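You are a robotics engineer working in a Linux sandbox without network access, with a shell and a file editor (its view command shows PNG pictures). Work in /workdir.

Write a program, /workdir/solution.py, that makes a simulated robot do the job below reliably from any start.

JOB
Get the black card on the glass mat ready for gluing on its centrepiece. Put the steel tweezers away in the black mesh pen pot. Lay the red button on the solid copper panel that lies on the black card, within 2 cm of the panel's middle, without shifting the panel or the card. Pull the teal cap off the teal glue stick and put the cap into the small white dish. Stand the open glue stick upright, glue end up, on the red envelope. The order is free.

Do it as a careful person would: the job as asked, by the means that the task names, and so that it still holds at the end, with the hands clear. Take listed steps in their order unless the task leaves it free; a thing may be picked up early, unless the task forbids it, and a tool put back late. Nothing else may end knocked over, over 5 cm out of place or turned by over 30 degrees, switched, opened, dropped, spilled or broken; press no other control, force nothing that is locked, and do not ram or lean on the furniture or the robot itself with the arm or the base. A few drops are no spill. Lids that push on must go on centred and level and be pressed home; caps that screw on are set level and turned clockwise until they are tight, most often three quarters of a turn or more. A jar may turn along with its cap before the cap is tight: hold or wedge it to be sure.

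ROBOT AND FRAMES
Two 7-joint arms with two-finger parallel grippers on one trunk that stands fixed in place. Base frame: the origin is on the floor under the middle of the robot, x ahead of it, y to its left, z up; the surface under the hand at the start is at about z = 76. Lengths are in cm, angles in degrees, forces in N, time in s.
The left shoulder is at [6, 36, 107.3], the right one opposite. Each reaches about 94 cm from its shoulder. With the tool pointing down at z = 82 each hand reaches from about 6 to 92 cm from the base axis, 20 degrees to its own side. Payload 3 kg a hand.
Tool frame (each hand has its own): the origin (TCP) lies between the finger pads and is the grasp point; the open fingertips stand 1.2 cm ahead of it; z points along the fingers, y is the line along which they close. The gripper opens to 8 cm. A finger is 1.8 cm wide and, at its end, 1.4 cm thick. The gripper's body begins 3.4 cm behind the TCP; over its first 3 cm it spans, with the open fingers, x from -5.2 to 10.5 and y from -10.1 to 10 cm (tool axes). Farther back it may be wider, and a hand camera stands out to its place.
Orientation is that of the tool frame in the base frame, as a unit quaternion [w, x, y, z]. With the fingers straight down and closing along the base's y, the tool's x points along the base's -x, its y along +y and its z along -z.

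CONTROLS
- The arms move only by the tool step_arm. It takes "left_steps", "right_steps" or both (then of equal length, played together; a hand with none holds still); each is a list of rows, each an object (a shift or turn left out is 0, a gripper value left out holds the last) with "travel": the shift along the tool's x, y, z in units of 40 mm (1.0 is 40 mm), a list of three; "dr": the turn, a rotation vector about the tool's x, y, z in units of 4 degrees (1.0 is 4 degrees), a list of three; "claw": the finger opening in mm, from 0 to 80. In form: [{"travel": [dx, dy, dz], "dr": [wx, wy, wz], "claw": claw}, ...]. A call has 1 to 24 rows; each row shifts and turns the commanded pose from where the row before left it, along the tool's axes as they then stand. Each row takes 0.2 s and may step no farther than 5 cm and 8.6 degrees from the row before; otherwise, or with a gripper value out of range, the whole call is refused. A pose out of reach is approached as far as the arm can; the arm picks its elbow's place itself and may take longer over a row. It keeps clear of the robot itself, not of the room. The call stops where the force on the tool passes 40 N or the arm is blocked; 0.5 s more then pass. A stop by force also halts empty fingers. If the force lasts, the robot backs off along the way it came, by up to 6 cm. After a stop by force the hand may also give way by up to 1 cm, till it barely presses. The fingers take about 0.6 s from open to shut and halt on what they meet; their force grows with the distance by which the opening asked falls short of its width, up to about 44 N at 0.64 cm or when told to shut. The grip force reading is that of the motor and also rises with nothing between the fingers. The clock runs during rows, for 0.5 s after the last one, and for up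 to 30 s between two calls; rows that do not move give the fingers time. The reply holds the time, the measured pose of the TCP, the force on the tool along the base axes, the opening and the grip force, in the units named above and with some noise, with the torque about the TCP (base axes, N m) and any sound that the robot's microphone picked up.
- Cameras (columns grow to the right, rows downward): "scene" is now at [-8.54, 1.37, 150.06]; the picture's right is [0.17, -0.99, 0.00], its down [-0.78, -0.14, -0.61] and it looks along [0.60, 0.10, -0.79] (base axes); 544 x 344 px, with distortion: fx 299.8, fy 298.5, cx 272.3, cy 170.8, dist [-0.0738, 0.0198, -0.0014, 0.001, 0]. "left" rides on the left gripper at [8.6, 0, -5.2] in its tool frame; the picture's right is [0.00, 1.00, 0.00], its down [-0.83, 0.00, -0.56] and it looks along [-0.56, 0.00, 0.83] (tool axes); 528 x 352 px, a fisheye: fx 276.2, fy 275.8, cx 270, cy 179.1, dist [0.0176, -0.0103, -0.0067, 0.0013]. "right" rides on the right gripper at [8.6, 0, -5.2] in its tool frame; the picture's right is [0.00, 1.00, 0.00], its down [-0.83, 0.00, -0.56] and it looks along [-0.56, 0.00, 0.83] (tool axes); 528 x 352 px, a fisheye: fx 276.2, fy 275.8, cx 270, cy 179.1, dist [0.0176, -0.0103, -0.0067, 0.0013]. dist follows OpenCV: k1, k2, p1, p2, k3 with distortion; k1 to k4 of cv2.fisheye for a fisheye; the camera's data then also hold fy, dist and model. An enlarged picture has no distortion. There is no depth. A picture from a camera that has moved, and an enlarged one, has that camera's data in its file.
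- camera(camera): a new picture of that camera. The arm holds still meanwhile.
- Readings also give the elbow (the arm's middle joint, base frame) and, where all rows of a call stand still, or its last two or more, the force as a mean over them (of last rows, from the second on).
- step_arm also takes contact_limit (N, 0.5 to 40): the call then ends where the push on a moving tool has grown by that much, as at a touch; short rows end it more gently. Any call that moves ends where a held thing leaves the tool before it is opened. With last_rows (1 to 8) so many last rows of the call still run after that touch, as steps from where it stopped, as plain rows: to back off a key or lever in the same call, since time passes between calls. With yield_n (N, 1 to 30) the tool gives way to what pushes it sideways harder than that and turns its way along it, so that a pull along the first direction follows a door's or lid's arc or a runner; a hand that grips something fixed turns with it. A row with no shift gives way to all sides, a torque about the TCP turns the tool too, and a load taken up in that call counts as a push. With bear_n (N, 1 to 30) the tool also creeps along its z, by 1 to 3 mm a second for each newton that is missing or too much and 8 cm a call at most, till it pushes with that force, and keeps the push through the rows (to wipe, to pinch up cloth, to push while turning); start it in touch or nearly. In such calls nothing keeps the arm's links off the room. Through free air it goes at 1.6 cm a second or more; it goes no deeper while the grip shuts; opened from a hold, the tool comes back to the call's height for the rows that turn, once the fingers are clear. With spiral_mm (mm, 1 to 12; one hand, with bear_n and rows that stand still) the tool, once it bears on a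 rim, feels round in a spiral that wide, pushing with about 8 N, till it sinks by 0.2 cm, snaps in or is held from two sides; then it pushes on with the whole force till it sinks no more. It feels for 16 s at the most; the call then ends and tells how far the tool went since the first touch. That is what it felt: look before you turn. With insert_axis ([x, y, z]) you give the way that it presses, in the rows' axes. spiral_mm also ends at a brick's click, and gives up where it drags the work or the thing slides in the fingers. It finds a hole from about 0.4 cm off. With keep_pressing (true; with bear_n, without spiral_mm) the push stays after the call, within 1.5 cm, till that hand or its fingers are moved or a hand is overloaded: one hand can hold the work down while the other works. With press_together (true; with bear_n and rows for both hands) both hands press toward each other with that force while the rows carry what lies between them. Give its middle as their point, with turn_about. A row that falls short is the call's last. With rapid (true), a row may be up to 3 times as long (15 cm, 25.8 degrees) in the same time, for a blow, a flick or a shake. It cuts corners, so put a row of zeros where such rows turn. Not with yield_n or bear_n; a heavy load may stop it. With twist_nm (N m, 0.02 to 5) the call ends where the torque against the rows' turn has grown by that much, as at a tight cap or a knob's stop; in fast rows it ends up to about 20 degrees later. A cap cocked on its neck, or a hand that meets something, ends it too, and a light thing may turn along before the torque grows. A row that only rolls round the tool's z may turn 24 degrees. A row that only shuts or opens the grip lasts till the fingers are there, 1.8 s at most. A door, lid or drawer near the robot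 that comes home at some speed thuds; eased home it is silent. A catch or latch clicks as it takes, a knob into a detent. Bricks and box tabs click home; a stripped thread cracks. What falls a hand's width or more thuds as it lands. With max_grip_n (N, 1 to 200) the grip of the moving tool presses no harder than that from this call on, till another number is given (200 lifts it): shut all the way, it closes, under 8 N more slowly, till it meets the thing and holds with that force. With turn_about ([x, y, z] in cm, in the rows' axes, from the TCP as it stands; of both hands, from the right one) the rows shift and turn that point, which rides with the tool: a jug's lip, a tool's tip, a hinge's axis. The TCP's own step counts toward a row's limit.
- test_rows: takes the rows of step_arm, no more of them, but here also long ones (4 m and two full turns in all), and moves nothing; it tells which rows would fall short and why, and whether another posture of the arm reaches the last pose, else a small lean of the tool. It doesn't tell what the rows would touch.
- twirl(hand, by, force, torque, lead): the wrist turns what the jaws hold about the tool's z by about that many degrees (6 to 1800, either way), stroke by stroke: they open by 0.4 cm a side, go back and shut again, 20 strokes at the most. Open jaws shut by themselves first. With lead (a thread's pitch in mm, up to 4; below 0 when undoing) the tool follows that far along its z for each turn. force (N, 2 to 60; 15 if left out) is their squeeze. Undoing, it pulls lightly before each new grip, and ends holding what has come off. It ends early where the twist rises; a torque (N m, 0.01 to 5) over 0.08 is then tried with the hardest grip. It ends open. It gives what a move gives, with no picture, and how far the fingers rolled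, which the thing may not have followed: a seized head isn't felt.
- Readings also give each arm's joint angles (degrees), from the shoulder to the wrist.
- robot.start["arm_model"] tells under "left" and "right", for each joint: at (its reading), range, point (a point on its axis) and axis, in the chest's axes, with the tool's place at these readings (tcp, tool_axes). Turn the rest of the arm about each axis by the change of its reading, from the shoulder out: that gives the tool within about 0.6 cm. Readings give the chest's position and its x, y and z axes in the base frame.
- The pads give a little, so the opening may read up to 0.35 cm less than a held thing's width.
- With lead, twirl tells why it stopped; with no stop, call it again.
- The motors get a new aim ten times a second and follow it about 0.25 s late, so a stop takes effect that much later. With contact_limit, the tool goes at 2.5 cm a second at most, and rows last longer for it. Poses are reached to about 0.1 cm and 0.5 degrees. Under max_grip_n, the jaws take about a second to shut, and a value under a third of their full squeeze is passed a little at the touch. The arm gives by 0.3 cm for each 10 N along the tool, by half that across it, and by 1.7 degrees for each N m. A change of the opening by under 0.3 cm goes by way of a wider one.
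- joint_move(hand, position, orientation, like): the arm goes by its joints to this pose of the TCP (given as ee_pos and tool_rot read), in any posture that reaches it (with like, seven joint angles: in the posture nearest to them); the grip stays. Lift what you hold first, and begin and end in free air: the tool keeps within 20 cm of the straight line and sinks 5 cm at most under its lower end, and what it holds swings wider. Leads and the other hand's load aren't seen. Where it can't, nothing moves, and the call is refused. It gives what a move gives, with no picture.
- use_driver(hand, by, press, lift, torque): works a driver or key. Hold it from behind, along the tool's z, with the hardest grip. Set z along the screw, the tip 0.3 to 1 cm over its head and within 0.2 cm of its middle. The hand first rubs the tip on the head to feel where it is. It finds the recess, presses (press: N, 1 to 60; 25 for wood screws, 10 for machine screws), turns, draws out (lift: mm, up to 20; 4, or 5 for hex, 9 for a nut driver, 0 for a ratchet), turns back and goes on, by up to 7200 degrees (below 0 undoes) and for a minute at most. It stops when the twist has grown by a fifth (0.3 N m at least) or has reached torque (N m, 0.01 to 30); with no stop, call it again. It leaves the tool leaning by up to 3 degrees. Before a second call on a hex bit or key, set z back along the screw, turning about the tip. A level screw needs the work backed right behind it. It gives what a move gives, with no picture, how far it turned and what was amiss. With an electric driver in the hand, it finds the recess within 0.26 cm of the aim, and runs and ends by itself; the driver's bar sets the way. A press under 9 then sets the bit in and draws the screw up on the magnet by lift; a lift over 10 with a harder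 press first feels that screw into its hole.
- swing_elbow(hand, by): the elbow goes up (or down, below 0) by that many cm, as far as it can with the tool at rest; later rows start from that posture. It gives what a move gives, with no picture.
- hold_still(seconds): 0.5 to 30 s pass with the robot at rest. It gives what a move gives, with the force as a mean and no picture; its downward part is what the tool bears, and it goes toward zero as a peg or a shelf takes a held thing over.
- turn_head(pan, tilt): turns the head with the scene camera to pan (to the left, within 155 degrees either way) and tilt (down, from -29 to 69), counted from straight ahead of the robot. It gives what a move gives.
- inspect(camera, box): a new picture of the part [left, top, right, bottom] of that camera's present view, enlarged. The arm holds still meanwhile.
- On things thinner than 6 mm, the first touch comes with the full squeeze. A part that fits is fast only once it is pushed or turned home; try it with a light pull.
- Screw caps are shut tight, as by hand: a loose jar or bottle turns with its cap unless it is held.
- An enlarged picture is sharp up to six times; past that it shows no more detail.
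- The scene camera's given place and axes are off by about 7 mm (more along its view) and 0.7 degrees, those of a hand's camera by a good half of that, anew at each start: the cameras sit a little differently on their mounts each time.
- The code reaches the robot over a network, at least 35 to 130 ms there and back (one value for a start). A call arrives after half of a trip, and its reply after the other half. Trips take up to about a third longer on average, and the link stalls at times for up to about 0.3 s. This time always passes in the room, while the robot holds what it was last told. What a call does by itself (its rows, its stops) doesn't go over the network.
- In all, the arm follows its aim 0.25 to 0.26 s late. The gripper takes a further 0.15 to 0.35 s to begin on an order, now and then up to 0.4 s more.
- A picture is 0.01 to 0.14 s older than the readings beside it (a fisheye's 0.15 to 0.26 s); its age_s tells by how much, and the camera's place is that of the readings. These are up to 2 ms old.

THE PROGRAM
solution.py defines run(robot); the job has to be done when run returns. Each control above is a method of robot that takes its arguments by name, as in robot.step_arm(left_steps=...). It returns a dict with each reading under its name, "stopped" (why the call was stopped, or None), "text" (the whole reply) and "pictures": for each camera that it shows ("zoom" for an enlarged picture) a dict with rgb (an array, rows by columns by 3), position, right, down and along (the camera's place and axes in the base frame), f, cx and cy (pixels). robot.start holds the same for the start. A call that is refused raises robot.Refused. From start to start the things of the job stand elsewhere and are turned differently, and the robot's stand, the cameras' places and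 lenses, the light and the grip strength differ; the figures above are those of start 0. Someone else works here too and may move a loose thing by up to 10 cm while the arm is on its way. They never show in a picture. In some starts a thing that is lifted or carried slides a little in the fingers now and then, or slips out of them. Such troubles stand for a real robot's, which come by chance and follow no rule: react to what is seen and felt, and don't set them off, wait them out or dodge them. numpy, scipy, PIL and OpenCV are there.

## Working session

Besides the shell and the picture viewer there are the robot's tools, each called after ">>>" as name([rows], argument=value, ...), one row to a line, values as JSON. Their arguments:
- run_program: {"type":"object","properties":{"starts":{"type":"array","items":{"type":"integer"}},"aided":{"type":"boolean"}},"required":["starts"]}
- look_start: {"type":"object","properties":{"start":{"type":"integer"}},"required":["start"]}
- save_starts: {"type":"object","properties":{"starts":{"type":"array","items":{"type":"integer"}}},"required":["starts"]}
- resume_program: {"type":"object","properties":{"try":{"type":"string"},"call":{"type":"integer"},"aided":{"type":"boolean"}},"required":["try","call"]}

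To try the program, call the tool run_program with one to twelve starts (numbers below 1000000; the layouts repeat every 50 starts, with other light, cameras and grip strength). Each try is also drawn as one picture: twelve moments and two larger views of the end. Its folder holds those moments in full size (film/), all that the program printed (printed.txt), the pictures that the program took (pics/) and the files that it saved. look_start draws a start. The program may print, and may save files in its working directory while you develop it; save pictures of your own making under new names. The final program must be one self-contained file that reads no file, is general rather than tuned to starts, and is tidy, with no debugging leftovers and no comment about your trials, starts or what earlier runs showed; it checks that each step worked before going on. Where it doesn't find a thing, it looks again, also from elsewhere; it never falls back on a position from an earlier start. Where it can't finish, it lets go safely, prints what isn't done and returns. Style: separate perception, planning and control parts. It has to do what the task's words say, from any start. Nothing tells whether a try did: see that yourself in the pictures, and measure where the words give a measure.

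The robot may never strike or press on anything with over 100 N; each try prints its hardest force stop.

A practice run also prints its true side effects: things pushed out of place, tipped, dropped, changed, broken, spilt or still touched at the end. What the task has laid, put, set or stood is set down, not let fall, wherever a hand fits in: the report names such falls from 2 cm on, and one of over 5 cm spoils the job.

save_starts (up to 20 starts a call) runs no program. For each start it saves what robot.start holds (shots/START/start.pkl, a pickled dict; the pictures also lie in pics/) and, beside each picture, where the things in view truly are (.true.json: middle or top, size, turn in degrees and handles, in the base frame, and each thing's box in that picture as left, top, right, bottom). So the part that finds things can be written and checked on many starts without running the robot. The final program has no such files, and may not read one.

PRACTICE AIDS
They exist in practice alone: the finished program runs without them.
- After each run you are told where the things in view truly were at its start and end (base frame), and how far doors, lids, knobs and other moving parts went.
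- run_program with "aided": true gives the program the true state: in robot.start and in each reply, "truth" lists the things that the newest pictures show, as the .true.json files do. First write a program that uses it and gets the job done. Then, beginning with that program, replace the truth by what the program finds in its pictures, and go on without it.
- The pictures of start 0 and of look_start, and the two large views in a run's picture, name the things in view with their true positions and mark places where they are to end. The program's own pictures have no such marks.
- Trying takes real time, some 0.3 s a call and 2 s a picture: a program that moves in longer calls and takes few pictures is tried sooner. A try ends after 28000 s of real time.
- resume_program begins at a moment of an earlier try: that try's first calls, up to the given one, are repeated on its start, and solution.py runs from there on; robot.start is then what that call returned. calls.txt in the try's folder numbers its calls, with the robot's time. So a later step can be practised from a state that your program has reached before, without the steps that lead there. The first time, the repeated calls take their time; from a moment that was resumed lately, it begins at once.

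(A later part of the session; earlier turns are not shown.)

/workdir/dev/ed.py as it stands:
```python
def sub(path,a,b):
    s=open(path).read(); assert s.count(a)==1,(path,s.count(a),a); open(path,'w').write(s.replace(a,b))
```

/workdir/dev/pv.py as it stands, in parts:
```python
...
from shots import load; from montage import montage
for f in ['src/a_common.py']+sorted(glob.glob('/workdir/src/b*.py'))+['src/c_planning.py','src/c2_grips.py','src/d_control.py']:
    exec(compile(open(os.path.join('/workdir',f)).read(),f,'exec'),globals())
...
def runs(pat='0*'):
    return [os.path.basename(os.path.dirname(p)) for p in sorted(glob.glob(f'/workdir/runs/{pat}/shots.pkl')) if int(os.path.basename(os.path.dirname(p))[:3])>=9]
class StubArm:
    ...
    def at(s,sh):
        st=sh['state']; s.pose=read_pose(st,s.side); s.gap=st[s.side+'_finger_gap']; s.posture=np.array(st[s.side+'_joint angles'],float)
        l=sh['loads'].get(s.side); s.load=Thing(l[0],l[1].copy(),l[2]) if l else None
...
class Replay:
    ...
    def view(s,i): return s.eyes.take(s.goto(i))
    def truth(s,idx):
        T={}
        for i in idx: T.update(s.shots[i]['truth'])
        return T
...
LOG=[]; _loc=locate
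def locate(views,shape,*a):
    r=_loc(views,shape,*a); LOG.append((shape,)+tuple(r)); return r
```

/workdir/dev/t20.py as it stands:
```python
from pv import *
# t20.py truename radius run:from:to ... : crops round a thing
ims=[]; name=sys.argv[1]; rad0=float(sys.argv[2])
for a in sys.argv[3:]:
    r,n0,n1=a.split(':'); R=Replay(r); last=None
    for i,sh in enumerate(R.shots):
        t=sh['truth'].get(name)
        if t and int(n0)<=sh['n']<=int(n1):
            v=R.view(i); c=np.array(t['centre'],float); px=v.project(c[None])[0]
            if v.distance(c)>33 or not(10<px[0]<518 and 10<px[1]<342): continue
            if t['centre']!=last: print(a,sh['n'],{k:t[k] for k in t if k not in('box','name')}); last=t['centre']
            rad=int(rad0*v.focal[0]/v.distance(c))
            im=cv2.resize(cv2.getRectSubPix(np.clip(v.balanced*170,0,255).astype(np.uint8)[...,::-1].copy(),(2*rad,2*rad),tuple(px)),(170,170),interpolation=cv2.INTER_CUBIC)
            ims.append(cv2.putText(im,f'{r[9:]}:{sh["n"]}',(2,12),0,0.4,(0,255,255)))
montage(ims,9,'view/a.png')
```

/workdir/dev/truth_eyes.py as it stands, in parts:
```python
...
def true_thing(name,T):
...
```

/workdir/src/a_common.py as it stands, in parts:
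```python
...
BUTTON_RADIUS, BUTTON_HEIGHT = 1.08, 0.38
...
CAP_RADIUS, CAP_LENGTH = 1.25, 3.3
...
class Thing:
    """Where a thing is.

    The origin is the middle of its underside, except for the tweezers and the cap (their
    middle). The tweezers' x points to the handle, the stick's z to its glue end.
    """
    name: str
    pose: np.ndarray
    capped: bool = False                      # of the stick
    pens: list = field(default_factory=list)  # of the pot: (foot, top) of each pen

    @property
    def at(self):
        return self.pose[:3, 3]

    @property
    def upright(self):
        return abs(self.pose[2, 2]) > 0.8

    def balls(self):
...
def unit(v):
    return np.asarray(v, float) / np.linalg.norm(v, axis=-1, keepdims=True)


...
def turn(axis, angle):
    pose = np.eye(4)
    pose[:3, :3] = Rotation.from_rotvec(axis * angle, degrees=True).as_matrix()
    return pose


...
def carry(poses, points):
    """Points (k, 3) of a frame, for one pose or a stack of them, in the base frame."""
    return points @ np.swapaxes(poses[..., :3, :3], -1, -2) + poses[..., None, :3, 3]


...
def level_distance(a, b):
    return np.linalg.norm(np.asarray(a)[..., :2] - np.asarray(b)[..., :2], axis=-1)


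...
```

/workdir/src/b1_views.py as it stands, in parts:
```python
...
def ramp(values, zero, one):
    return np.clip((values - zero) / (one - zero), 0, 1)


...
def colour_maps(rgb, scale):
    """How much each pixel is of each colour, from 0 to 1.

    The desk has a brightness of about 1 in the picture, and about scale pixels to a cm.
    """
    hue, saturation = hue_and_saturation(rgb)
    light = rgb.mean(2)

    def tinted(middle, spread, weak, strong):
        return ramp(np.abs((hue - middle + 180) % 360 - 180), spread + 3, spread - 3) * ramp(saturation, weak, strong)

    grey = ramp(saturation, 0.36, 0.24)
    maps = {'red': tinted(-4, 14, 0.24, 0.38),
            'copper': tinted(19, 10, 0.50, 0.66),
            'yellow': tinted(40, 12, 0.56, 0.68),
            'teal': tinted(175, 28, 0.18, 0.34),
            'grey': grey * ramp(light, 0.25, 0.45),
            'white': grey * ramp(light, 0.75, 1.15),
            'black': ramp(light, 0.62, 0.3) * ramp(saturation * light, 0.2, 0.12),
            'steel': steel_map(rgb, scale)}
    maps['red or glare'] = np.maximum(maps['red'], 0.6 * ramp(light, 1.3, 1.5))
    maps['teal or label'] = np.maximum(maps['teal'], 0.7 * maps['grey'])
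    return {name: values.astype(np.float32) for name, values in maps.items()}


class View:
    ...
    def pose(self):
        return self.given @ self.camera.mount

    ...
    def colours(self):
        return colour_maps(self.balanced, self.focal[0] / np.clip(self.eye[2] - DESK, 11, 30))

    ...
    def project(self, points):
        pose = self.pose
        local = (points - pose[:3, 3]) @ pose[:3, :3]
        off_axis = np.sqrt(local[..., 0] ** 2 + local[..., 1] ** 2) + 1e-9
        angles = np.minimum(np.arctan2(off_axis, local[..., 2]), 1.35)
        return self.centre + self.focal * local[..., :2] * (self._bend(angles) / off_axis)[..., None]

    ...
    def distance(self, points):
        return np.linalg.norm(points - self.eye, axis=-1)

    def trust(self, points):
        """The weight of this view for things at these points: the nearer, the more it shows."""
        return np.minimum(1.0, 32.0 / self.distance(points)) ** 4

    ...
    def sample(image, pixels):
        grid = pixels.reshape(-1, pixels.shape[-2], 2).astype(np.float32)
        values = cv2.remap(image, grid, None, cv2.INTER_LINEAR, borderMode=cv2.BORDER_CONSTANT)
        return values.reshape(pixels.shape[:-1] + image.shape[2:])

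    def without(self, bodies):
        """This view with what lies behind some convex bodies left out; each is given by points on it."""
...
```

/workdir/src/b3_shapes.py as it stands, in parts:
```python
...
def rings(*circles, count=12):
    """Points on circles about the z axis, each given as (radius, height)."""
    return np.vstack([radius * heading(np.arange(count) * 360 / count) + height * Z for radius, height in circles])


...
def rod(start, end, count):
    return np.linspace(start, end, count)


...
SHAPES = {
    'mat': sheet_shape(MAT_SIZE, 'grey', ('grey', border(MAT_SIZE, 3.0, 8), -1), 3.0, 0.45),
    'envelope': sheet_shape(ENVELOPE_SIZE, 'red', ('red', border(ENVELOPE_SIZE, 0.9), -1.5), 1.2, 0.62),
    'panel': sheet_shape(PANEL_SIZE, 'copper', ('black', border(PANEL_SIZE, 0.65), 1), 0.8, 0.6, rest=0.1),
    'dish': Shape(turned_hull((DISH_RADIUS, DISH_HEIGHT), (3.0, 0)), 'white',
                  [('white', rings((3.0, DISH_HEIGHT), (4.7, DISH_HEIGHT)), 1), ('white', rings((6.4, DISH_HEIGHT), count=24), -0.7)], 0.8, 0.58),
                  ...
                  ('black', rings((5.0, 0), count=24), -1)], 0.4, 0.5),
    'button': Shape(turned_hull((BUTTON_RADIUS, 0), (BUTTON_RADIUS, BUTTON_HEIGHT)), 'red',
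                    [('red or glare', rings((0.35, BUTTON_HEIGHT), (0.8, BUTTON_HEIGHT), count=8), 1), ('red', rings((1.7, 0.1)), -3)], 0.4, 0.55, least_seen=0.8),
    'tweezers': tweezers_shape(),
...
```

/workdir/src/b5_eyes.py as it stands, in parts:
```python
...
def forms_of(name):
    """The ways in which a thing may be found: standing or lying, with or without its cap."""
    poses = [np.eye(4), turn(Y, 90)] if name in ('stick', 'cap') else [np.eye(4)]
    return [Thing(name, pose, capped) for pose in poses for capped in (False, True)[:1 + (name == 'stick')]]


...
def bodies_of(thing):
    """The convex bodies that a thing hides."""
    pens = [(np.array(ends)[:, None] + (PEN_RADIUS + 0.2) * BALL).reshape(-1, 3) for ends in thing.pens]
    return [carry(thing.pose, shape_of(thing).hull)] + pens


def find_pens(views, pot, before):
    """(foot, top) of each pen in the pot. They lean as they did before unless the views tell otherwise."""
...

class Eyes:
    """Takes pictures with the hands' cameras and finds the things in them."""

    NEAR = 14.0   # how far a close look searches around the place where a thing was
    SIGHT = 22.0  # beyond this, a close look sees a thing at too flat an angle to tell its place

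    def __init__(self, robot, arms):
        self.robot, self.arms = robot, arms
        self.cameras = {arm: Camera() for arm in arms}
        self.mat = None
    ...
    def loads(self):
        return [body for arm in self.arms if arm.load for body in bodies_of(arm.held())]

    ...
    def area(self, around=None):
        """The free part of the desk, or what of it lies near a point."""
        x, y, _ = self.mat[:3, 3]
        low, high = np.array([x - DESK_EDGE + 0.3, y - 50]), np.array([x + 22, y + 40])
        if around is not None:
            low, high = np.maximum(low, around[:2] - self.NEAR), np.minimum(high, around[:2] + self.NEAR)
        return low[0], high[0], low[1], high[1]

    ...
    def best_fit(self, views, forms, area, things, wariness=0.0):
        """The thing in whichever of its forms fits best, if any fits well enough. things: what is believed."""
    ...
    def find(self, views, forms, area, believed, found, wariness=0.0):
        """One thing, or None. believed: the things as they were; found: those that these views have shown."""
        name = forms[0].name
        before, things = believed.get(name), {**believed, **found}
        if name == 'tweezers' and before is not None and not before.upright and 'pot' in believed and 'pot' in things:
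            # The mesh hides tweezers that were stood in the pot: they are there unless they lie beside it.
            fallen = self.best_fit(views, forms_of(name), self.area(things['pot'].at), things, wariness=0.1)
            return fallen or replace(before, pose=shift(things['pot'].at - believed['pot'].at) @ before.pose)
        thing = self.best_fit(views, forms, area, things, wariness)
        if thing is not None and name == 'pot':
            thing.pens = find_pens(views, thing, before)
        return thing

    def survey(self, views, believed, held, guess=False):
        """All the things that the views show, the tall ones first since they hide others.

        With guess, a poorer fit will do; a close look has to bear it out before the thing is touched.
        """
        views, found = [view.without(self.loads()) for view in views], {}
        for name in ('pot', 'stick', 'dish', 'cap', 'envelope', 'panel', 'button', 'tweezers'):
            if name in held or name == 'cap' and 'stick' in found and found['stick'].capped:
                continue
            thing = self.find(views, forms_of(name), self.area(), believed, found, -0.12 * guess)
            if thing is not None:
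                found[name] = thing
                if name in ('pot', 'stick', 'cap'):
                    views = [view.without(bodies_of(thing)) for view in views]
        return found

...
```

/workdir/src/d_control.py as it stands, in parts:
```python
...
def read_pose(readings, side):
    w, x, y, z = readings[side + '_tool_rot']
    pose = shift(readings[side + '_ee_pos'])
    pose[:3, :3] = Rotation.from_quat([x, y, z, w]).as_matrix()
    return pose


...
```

View /workdir/view/a.png

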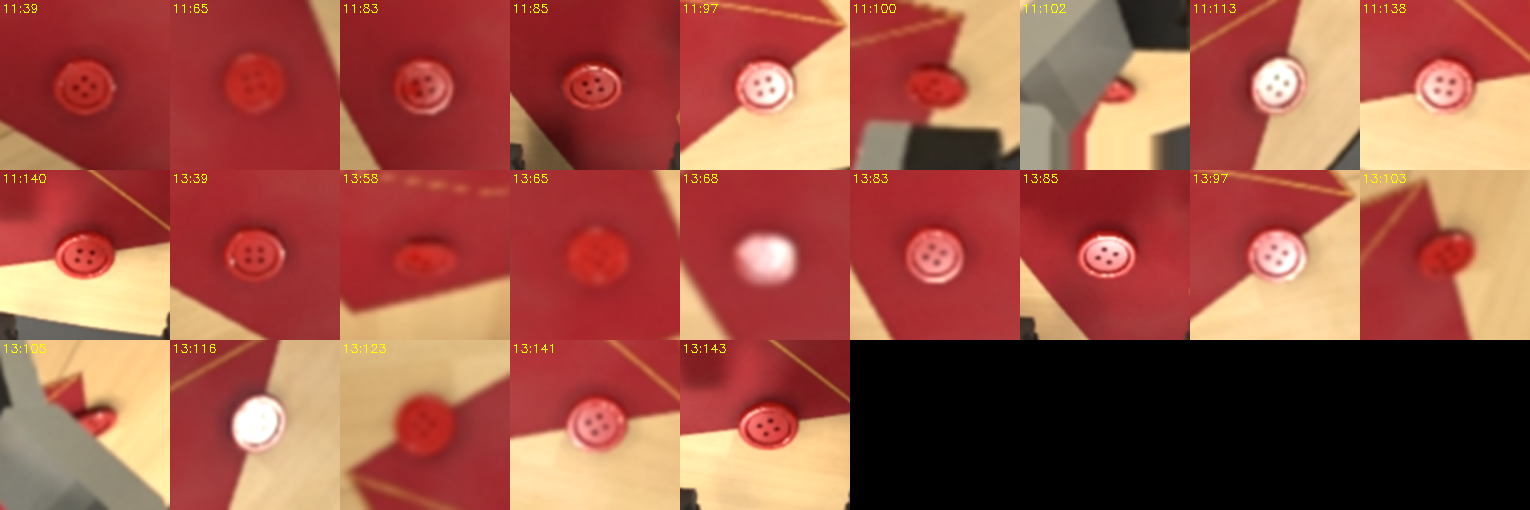

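```bash
cd /workdir && dev/py - <<'E'
from pv import *
for r in ('014_start11','014_start13'):
    R=Replay(r)
    for i,sh in enumerate(R.shots):
        t=sh['truth'].get('button')
        if not t or not 39<=sh['n']<=150 or 'red envelope' not in sh['truth']: continue
        v=R.view(i); c=np.array(t['centre'],float)
        ins=c+rings((0.35,0.2),(0.7,0.2)); ring=c+rings((1.7,-0.1),(2.2,-0.1),count=24)
        px=v.project(ins)[None]
        if v.sample(v.open,px).min()<0.9 or v.distance(c)>45: continue
        a=v.sample(v.balanced,px)[0]; b=v.sample(v.balanced,v.project(ring)[None])[0]; b=b[v.sample(v.colours['red'],v.project(ring)[None])[0]>0.8]
        if len(b)<4: continue
        f=lambda a:(np.median(a,0).round(2),np.percentile((a[:,2]-a[:,1])/a[:,0],[10,50,90]).round(3))
        print(r[-2:],sh['n'],sh['side'][0],int(v.distance(c)),*f(a),'|',*f(b))
E
```

```text
11 39 r 20 [0.98 0.23 0.19] [-0.04 -0.04 -0.03] | [0.84 0.2  0.22] [0.01 0.02 0.03]
11 58 r 35 [0.96 0.25 0.21] [-0.05 -0.04 -0.04] | [0.86 0.21 0.23] [0.01 0.02 0.03]
11 65 l 29 [1.06 0.24 0.2 ] [-0.04 -0.04 -0.04] | [0.91 0.25 0.27] [0.01 0.02 0.03]
11 68 l 37 [1.07 0.36 0.33] [-0.04 -0.03 -0.03] | [0.93 0.26 0.28] [0.01 0.02 0.03]
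11 83 r 21 [1.04 0.35 0.32] [-0.04 -0.03 -0.02] | [0.86 0.21 0.23] [0.01 0.02 0.03]
11 85 r 12 [1.04 0.31 0.27] [-0.04 -0.03 -0.03] | [0.83 0.19 0.21] [0.01 0.02 0.03]
11 97 r 20 [1.48 1.02 0.93] [-0.06 -0.04 -0.03] | [1.09 0.33 0.35] [0.   0.01 0.02]
11 113 r 21 [1.59 1.35 1.25] [-0.11 -0.06 -0.04] | [0.95 0.3  0.31] [0.   0.01 0.02]
11 123 l 43 [0.99 0.36 0.33] [-0.05 -0.03 -0.03] | [0.89 0.3  0.3 ] [-0.04  0.    0.01]
11 138 r 21 [1.38 0.85 0.8 ] [-0.04 -0.04 -0.03] | [1.06 0.32 0.34] [0.   0.01 0.02]
11 140 r 13 [1.14 0.34 0.29] [-0.04 -0.04 -0.03] | [0.99 0.29 0.31] [0.   0.01 0.03]
13 39 r 19 [1.09 0.31 0.28] [-0.03 -0.02 -0.02] | [0.94 0.27 0.29] [0.02 0.02 0.03]
13 58 r 32 [1.14 0.25 0.22] [-0.04 -0.04 -0.03] | [0.98 0.26 0.28] [0.01 0.02 0.03]
13 65 l 28 [1.16 0.25 0.2 ] [-0.04 -0.04 -0.03] | [0.98 0.26 0.29] [0.02 0.02 0.03]
13 68 l 32 [1.58 1.24 1.23] [-0.02 -0.01 -0.  ] | [0.97 0.29 0.31] [0.02 0.03 0.03]
13 77 r 42 [1.23 0.27 0.22] [-0.04 -0.04 -0.03] | [1.09 0.3  0.32] [0.01 0.02 0.03]
13 80 r 44 [1.16 0.26 0.22] [-0.04 -0.03 -0.03] | [1.01 0.27 0.28] [0.01 0.02 0.03]
13 83 r 21 [1.27 0.63 0.61] [-0.01 -0.01  0.  ] | [1.01 0.28 0.3 ] [0.01 0.02 0.03]
13 85 r 12 [1.45 0.86 0.85] [-0.01 -0.01 -0.  ] | [0.97 0.27 0.29] [0.02 0.03 0.04]
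13 97 r 19 [1.48 1.05 1.03] [-0.02 -0.01  0.  ] | [1.02 0.31 0.34] [0.01 0.02 0.03]
13 103 r 28 [1.06 0.23 0.19] [-0.05 -0.04 -0.03] | [0.95 0.29 0.3 ] [0.01 0.02 0.03]
13 116 r 21 [1.86 1.84 1.67] [-0.09 -0.09 -0.05] | [0.91 0.3  0.33] [0.01 0.02 0.03]
13 123 l 28 [1.06 0.22 0.19] [-0.04 -0.03 -0.03] | [0.9  0.28 0.3 ] [0.   0.02 0.03]
13 126 l 38 [0.97 0.34 0.31] [-0.05 -0.01 -0.01] | [0.84 0.29 0.3 ] [-0.03  0.01  0.03]
13 135 r 35 [1.2  0.28 0.22] [-0.04 -0.04 -0.03] | [1.03 0.32 0.34] [0.   0.01 0.02]
13 138 r 43 [1.11 0.27 0.23] [-0.1  -0.04 -0.03] | [0.97 0.3  0.32] [-0.02  0.02  0.03]
13 141 r 21 [1.31 0.63 0.63] [-0.01 -0.01 -0.  ] | [1.02 0.32 0.34] [0.01 0.02 0.03]
13 143 r 12 [1.22 0.4  0.37] [-0.02 -0.01 -0.01] | [0.98 0.3  0.32] [0.01 0.02 0.04]
```

```bash
cd /workdir && cat > /tmp/e.py <<'E'
from ed import sub
sub('src/b1_views.py',"""    maps['red or glare'] = np.maximum(maps['red'], 0.6 * ramp(light, 1.3, 1.5))
""","""    maps['red or glare'] = np.maximum(maps['red'], 0.6 * ramp(light, 1.3, 1.5))
    maps['crimson'] = maps['red'] * ramp(cv2.blur((rgb[..., 2] - rgb[..., 1]) / (rgb[..., 0] + 0.02), (3, 3)), -0.012, 0.008)
    maps['scarlet'] = maps['red'] - maps['crimson']
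""")
E
dev/py /tmp/e.py
cat > dev/t26.py <<'E'
from pv import *
# button variants: true and best false likeness in surveys and close looks
S=SHAPES['button']; ins,ring=S.patches[0][1],S.patches[1][1]
S2=replace(S,colour='scarlet',patches=[('red or glare',ins,1),('crimson',ins,-1),('scarlet',ring,-3)])
def test(V,area,th,R):
    o=[]
    for s in (S,S2):
        l=np.nan; W=V
        if th is not None:
            a=(th.at[0]-1.5,th.at[0]+1.5,th.at[1]-1.5,th.at[1]+1.5); p,l=locate(V,s,a,R.eyes.level)
            if p is not None and level_distance(p[:3,3],th.at)>0.45: l=-l
            W=[v.without([carry(th.pose,S.hull)]) for v in V]
        p,f=locate(W,s,area,R.eyes.level); o+=[l,f]
    return o
for r in runs(sys.argv[1]):
    R=Replay(r); groups=[]; cur=[]; sv=[]; cl=[]
    for i,sh in enumerate(R.shots):
        if sh['stack'][-3]=='survey': cur.append(i); continue
        if cur: groups.append(cur); cur=[]
        if 'button' in sh['truth'] and not sh['loads'] and level_distance(sh['truth']['button']['centre'],read_pose(sh['state'],sh['side'])[:3,3])<9: groups.append([i])
    if cur: groups.append(cur)
    out=[]
    for idx in groups:
        T=R.truth(range(idx[-1]+1)); th=true_thing('button',T); tall=[t for n in('pot','stick') for t in [true_thing(n,T)] if t]
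        if any(l[0]=='button' for l in R.shots[idx[0]]['loads'].values()): th=None
        V=[R.view(i).without(R.eyes.loads()+[b for t in tall for b in bodies_of(t)]) for i in idx]
        if len(idx)==1 and V[0].sample(V[0].open,V[0].project(carry(th.pose,S.hull))[None]).mean()<0.9: continue
        o=test(V,R.eyes.area(None if len(idx)>1 else th.at),th,R)
        out.append(('S' if len(idx)>1 else '')+'%d:%.0f/%.0f,%.0f/%.0f'%(R.shots[idx[0]]['n'],*(100*np.array(o))))
    print(r[2:],' '.join(out),flush=True)
E
(dev/py dev/t26.py '01[12]*' > /tmp/o1.txt 2>&1 & dev/py dev/t26.py '01[34]*' > /tmp/o2.txt 2>&1; wait; cat /tmp/o1.txt /tmp/o2.txt)
```

```text
1_start12 S5:74/41,76/56 26:73/0,73/42 28:68/12,69/43 42:85/43,86/52 S131:87/38,87/56
1_start21 S5:80/52,81/60 25:83/32,83/35 27:73/0,73/0 41:93/37,93/40 S135:89/40,89/60
2_start0 S5:80/31,81/55 24:77/0,78/0 26:70/33,70/36 40:92/36,92/39 S133:92/31,92/57 S172:67/0,71/53
2_start1 S5:90/38,90/56 24:90/43,90/44 26:91/29,92/36 40:89/43,90/47 S126:88/32,88/55
2_start2 S5:82/27,83/60 25:79/0,79/43 27:72/0,72/37 41:92/42,92/54 S129:92/27,92/59
2_start3 S5:68/35,70/55 24:77/42,78/45 26:70/31,70/34 40:91/42,91/0 S120:89/33,90/55
2_start4 S5:84/34,85/54 25:77/30,77/50 27:69/48,69/44 41:95/38,95/41 S128:88/32,89/56
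2_start5 S4:86/32,86/47 24:82/38,82/49 35:81/19,82/55 37:72/19,72/45 51:91/0,91/0 S107:93/32,93/52 S171:94/33,94/51
3_start6 S5:83/31,83/56 25:83/34,83/56 27:66/0,67/53 S37:96/31,96/57 57:94/32,95/35 59:89/25,89/29 73:95/28,95/32 S111:89/0,89/55 S243:89/0,89/56
3_start7 S5:84/55,85/55 24:88/26,88/47 26:80/0,80/38 S36:85/52,85/56 57:83/0,83/46 59:72/0,73/41 S68:85/54,86/55 87:88/0,88/46 89:80/32,80/38 S99:85/58,85/55 119:88/23,88/46 121:79/34,80/47 135:92/45,92/48 S166:84/55,85/55 S218:85/54,86/56 S276:84/49,85/57 S335:83/53,83/56
3_start8 S7:73/40,75/57 26:67/0,70/37 28:75/27,75/31 S39:74/40,75/57 59:82/20,83/23 61:77/0,77/0 75:86/0,87/53 S90:86/46,86/57 S162:86/46,86/58 S220:81/40,82/56 240:95/39,95/43 242:83/34,86/42 S257:85/42,85/57
4_start11 S5:74/32,75/56 25:82/23,83/43 27:73/58,73/52 39:0/25,89/52 65:0/29,88/48 83:0/30,90/54 85:0/14,83/54 97:0/36,65/50 138:0/37,74/53 140:0/27,75/44 152:95/36,96/39
4_start13 S5:77/34,77/53 25:79/0,79/48 27:69/0,70/30 39:0/0,84/52 65:0/38,84/53 83:0/29,87/54 85:0/25,71/52 97:0/35,67/48 141:0/61,76/50 143:0/56,75/41 155:96/41,96/49
4_start9 S5:81/31,81/45 25:81/0,81/42 27:72/0,72/41
```

```bash
cd /workdir && cat > /tmp/e.py <<'E'
from ed import sub
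sub('src/b1_views.py',"""    maps['red or glare'] = np.maximum(maps['red'], 0.6 * ramp(light, 1.3, 1.5))
    maps['crimson'] = maps['red'] * ramp(cv2.blur((rgb[..., 2] - rgb[..., 1]) / (rgb[..., 0] + 0.02), (3, 3)), -0.012, 0.008)
    maps['scarlet'] = maps['red'] - maps['crimson']
""","""    bluish = cv2.blur((rgb[..., 2] - rgb[..., 1]) / (rgb[..., 0] + 0.02), (3, 3))
    maps['scarlet'] = maps['red'] * ramp(bluish, 0.008, -0.012)  # the button's red, but not the envelope's
    maps['scarlet or glare'] = np.maximum(maps['scarlet'], 0.6 * ramp(light, 1.3, 1.5))
""")
sub('src/b3_shapes.py',"""(BUTTON_RADIUS, BUTTON_HEIGHT)), 'red',
                    [('red or glare', rings((0.35, BUTTON_HEIGHT), (0.8, BUTTON_HEIGHT), count=8), 1), ('red', rings((1.7, 0.1)), -3)], 0.4, 0.55, least_seen=0.8),""",
"""(BUTTON_RADIUS, BUTTON_HEIGHT)), 'scarlet',
                    [('scarlet or glare', rings((0.35, BUTTON_HEIGHT), (0.8, BUTTON_HEIGHT), count=8), 1),
                     ('scarlet', rings((1.7, 0.1), count=24), -3)], 0.4, 0.58, least_seen=0.8),""")
E
dev/py /tmp/e.py
sed -i "s/^S2=.*//; s/for s in (S,S2):/for s in (S,):/; s/%d:%.0f\/%.0f,%.0f\/%.0f'%(R.shots\[idx\[0\]\]\['n'\],\*(100\*np.array(o))))/%d:%.0f\/%.0f'%(R.shots[idx[0]]['n'],*(100*np.array(o)))+(str((LOG[-1][1][:2,3]-R.eyes.mat[:2,3]).round()) if o[1]>0.53 else ''))/" dev/t26.py
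(dev/py dev/t26.py '0[01][0129]*' > /tmp/o1.txt 2>&1 & dev/py dev/t26.py '01[34]*' > /tmp/o2.txt 2>&1; wait; cat /tmp/o1.txt /tmp/o2.txt)
```

```text
9_start0 S5:77/52 19:77/37 21:70/30 S36:90/52 53:94/29 55:84/22 69:91/19 S163:92/45
9_start1 S5:87/51 19:89/34 21:89/33 35:87/51 S119:89/50
9_start2 S6:75/50 20:81/40 22:69/33 36:89/48 S122:91/39
9_start3 S5:63/49 19:76/0 27:83/0 29:68/19 43:86/36 S124:88/48
0_start10 S5:84/49 22:75/0 24:73/0 38:91/35 S127:91/51
0_start12 S5:74/49
0_start14 S5:87/47 24:79/34 26:67/35 40:92/25 S129:86/48
0_start18 S5:78/51 24:75/37 26:74/36 40:91/40 S125:91/50
0_start21 S5:80/36 23:83/33 25:79/0 31:84/0 33:70/0 47:92/37
0_start24 S5:87/48 24:75/41 26:72/29 40:91/49 S128:88/48
0_start28 S5:81/46 23:83/38 25:77/35 31:86/47 33:74/16 47:92/38 S133:93/53
0_start4 S5:83/46 24:84/33 26:74/34 42:92/38 S127:91/48
1_start12 S5:74/50 26:73/38 28:68/38 42:85/45 S131:87/51
1_start21 S5:80/52 25:83/32 27:73/0 41:93/37 S135:89/38
2_start0 S5:80/50 24:77/0 26:70/33 40:92/36 S133:92/52 S172:67/50
2_start1 S5:90/48 24:90/32 26:91/28 40:89/42 S126:88/48
2_start2 S5:82/53 25:79/40 27:72/31 41:92/45 S129:92/52
2_start3 S5:68/49 24:77/42 26:70/31 40:91/46 S120:90/48
2_start4 S5:84/46 25:77/44 27:69/35 41:95/38 S128:88/48
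2_start5 S4:86/34 24:82/42 35:81/50 37:72/38 51:91/0 S107:93/33 S171:94/46
3_start6 S5:83/51 25:83/49 27:66/48 S37:96/51 57:94/32 59:89/25 73:95/28 S111:89/50 S243:89/50
3_start7 S5:84/48 24:88/41 26:80/29 S36:85/49 57:83/40 59:72/36 S68:85/48 87:88/41 89:80/32 S99:85/49 119:88/40 121:79/41 135:92/43 S166:84/50 S218:85/49 S276:84/51 S335:83/50
3_start8 S7:73/51 26:67/21 28:75/27 S39:74/51 59:82/19 61:77/0 75:86/47 S90:86/52 S162:86/52 S220:81/51 240:95/39 242:84/45 S257:85/51
4_start11 S5:74/50 25:82/38 27:73/38 39:89/45 65:87/44 83:90/49 85:83/47 97:62/41 138:72/44 140:73/37 152:95/36
4_start13 S5:77/48 25:79/41 27:69/21 39:84/37 65:84/46 83:86/49 85:68/47 97:63/40 141:74/42 143:74/28 155:96/44
4_start9 S5:81/50 25:81/36 27:72/34
```

```bash
cd /workdir && dev/py dev/t20.py "glue stick cap" 3 012_start0:135:160 013_start8:220:274 013_start7:276:320 | cut -c1-170
```

```text
012_start0:135:160 147 {'centre': [38.0, -22.6, 77.2], 'size': [2.5, 2.5, 3.3], 'yaw': -32.0, 'tilt': 90, 'foot_top_z': [75.5, 78.8]}
013_start8:220:274 220 {'centre': [50.9, 6.5, 77.7], 'size': [2.5, 2.5, 3.3], 'yaw': 22.0, 'tilt': 90, 'foot_top_z': [76.1, 79.4]}
013_start8:220:274 247 {'centre': [52.9, -20.3, 89.4], 'size': [2.5, 2.5, 3.3], 'yaw': -2.0, 'tilt': 91, 'foot_top_z': [87.7, 91.1]}
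013_start8:220:274 249 {'centre': [52.8, -19.8, 80.5], 'size': [2.5, 2.5, 3.3], 'yaw': -2.0, 'tilt': 91, 'foot_top_z': [78.8, 82.1]}
013_start8:220:274 254 {'centre': [52.8, -19.9, 78.5], 'size': [2.5, 2.5, 3.3], 'yaw': 0.0, 'tilt': 90, 'foot_top_z': [76.8, 80.1]}
013_start7:276:320 288 {'centre': [47.7, -7.1, 78.2], 'size': [2.5, 2.5, 3.3], 'yaw': 154.0, 'tilt': 1, 'foot_top_z': [76.5, 79.9]}
```

View /workdir/view/a.png

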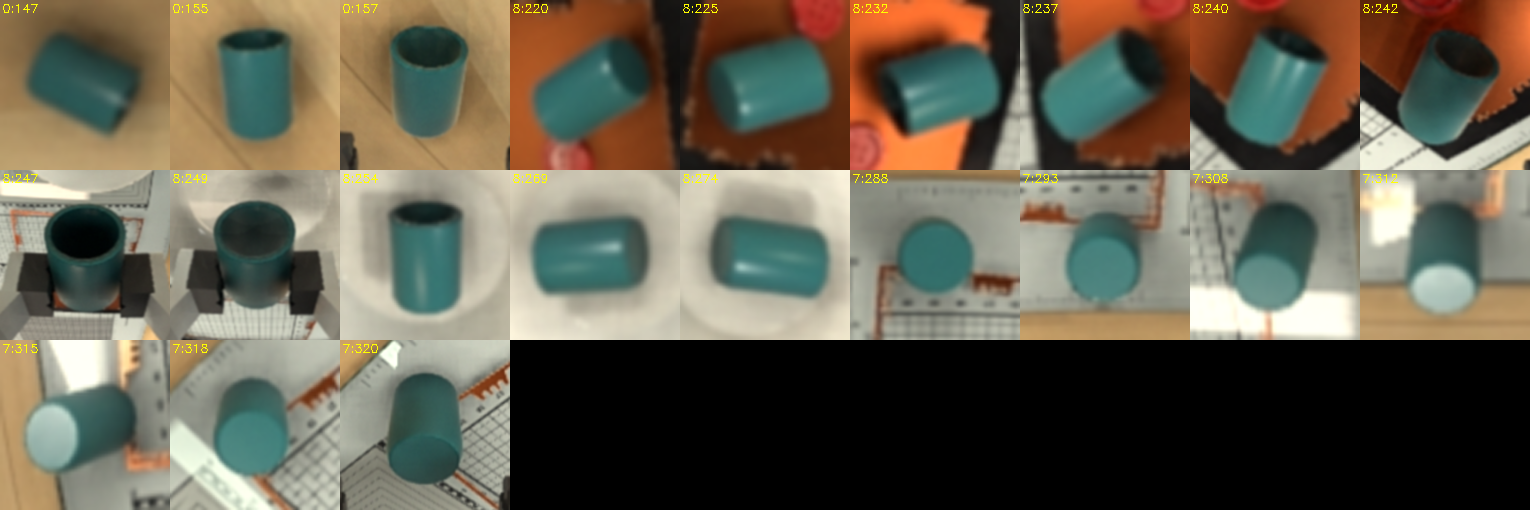

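```bash
cd /workdir && cat > /tmp/e.py <<'E'
from ed import sub
sub('src/a_common.py',"""    pens: list = field(default_factory=list)  # of the pot: (foot, top) of each pen
""","""    pens: list = field(default_factory=list)  # of the pot: (foot, top) of each pen
    evidence: float = 0.0                     # of the lying cap: that its ends have been told apart
""")
sub('src/a_common.py',"""the stick's z to its glue end.
""","""the stick's z to its glue end and the
    cap's z to its closed end.
""")
sub('src/b5_eyes.py',"""class Eyes:
""","""def tell_ends_apart(views, cap, before):
    \"\"\"The lying cap with its z toward its closed end. The open end looks dark.\"\"\"
    axis, evidence = cap.pose[:3, 2], 0.0
    if before is not None and level_distance(before.at, cap.at) < 1.5:
        evidence = before.evidence * (before.pose[:3, 2] @ axis)
    back = rod(cap.at - axis, cap.at + axis, 12) + CAP_RADIUS * Z
    for view, way in itertools.product(views, (1, -1)):
        face = carry(cap.pose, rings((0.55, way * CAP_LENGTH / 2)))
        facing = way * axis @ unit(view.eye - face.mean(0))
        pixels = view.project(np.array([face, back]))
        if facing > 0.25 and view.sample(view.open, pixels).min() > 0.5:
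            at_end, on_back = np.median(view.sample(view.rgb, pixels).mean(-1), 1)
            evidence += way * facing * view.trust(cap.at) * np.clip(at_end / on_back - 0.64, -0.25, 0.25)
    return replace(cap, pose=cap.pose @ turn(X, 180 * (evidence < 0)), evidence=abs(evidence))


class Eyes:
""")
sub('src/b5_eyes.py',"""            fallen = self.best_fit(views, forms_of(name), self.area(things['pot'].at), things, wariness=0.1)
""","""            fallen = self.best_fit(views, forms_of(name), area, things)
""")
sub('src/b5_eyes.py',"""they are there unless they lie beside it.""","""they are there unless they lie elsewhere.""")
sub('src/b5_eyes.py',"""            thing.pens = find_pens(views, thing, before)
""","""            thing.pens = find_pens(views, thing, before)
        if thing is not None and name == 'cap' and not thing.upright:
            thing = tell_ends_apart(views, thing, before)
""")
sub('src/b5_eyes.py',"-0.12 * guess","-0.08 * guess")
sub('src/b5_eyes.py',"for view in views], {}\n        for name in ('pot', 'stick', 'dish'","for view in views], {'mat': Thing('mat', self.mat)}\n        for name in ('pot', 'stick', 'dish'")
E
dev/py /tmp/e.py
cat > dev/t27.py <<'E'
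from pv import *
for r,n0,n1 in [a.split(':') for a in sys.argv[1:]]:
    R=Replay(r)
    for i,sh in enumerate(R.shots):
        t=sh['truth'].get('glue stick cap')
        if not t or not int(n0)<=sh['n']<=int(n1) or sh['loads'] or t['tilt']<60: continue
        v=R.view(i); c=np.array(t['centre'],float); T=R.truth(range(i+1)); d=true_thing('dish',T)
        cap=R.eyes.best_fit([v],[Thing('cap',turn(Y,90))],R.eyes.area(c),{'dish':d})
        if cap is None: print(r,sh['n'],'none',int(v.distance(c))); continue
        k=tell_ends_apart([v],cap,None); f=k.pose[:3,2]@unit(v.eye-k.at)
        print(r,sh['n'],int(v.distance(c)),'L %.2f e %.2f'%(LOG[-1][2],level_distance(cap.at,c)),'closed end',k.pose[:2,2],'ev %.3f facing %.2f'%(k.evidence,f),'ratio-.64 %.2f'%(np.sign(f)*k.evidence/max(abs(f)-0.05,.1)/v.trust(k.at)))
E
dev/py dev/t27.py 012_start0:135:160 013_start8:220:274
```

```text
012_start0 145 none 30
012_start0 147 32 L 0.74 e 0.22 closed end [-0.57 -0.82] ev 0.000 facing -0.17 ratio-.64 -0.00
012_start0 150 34 L 0.71 e 0.24 closed end [-0.52 -0.85] ev 0.105 facing -0.61 ratio-.64 -0.26
012_start0 155 21 L 0.70 e 0.20 closed end [-0.57 -0.82] ev 0.064 facing -0.40 ratio-.64 -0.18
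012_start0 157 12 L 0.66 e 0.08 closed end [-0.53 -0.85] ev 0.141 facing -0.70 ratio-.64 -0.22
013_start8 220 31 L 0.80 e 0.35 closed end [ 0.36 -0.93] ev 0.079 facing -0.54 ratio-.64 -0.16
013_start8 222 38 L 0.82 e 0.46 closed end [ 0.52 -0.85] ev 0.034 facing -0.66 ratio-.64 -0.12
013_start8 225 31 L 0.84 e 0.43 closed end [-0.36  0.93] ev 0.032 facing 0.44 ratio-.64 0.08
013_start8 232 31 L 0.80 e 0.41 closed end [-0.41  0.91] ev 0.068 facing -0.33 ratio-.64 -0.24
013_start8 234 38 L 0.81 e 0.35 closed end [-0.38  0.92] ev 0.000 facing -0.11 ratio-.64 -0.00
013_start8 237 30 L 0.82 e 0.16 closed end [-0.26  0.97] ev 0.115 facing -0.50 ratio-.64 -0.25
013_start8 240 22 L 0.78 e 0.14 closed end [-0.28  0.96] ev 0.073 facing -0.36 ratio-.64 -0.24
013_start8 242 13 L 0.71 e 0.25 closed end [-0.4   0.92] ev 0.136 facing -0.63 ratio-.64 -0.24
013_start8 254 20 L 0.70 e 0.05 closed end [0.02 1.  ] ev 0.087 facing -0.42 ratio-.64 -0.24
013_start8 269 29 L 0.76 e 0.05 closed end [0.04 1.  ] ev 0.029 facing 0.39 ratio-.64 0.08
013_start8 271 38 L 0.71 e 0.11 closed end [0.03 1.  ] ev 0.031 facing 0.29 ratio-.64 0.26
013_start8 274 28 L 0.77 e 0.07 closed end [-0.03  1.  ] ev 0.046 facing 0.40 ratio-.64 0.13
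```

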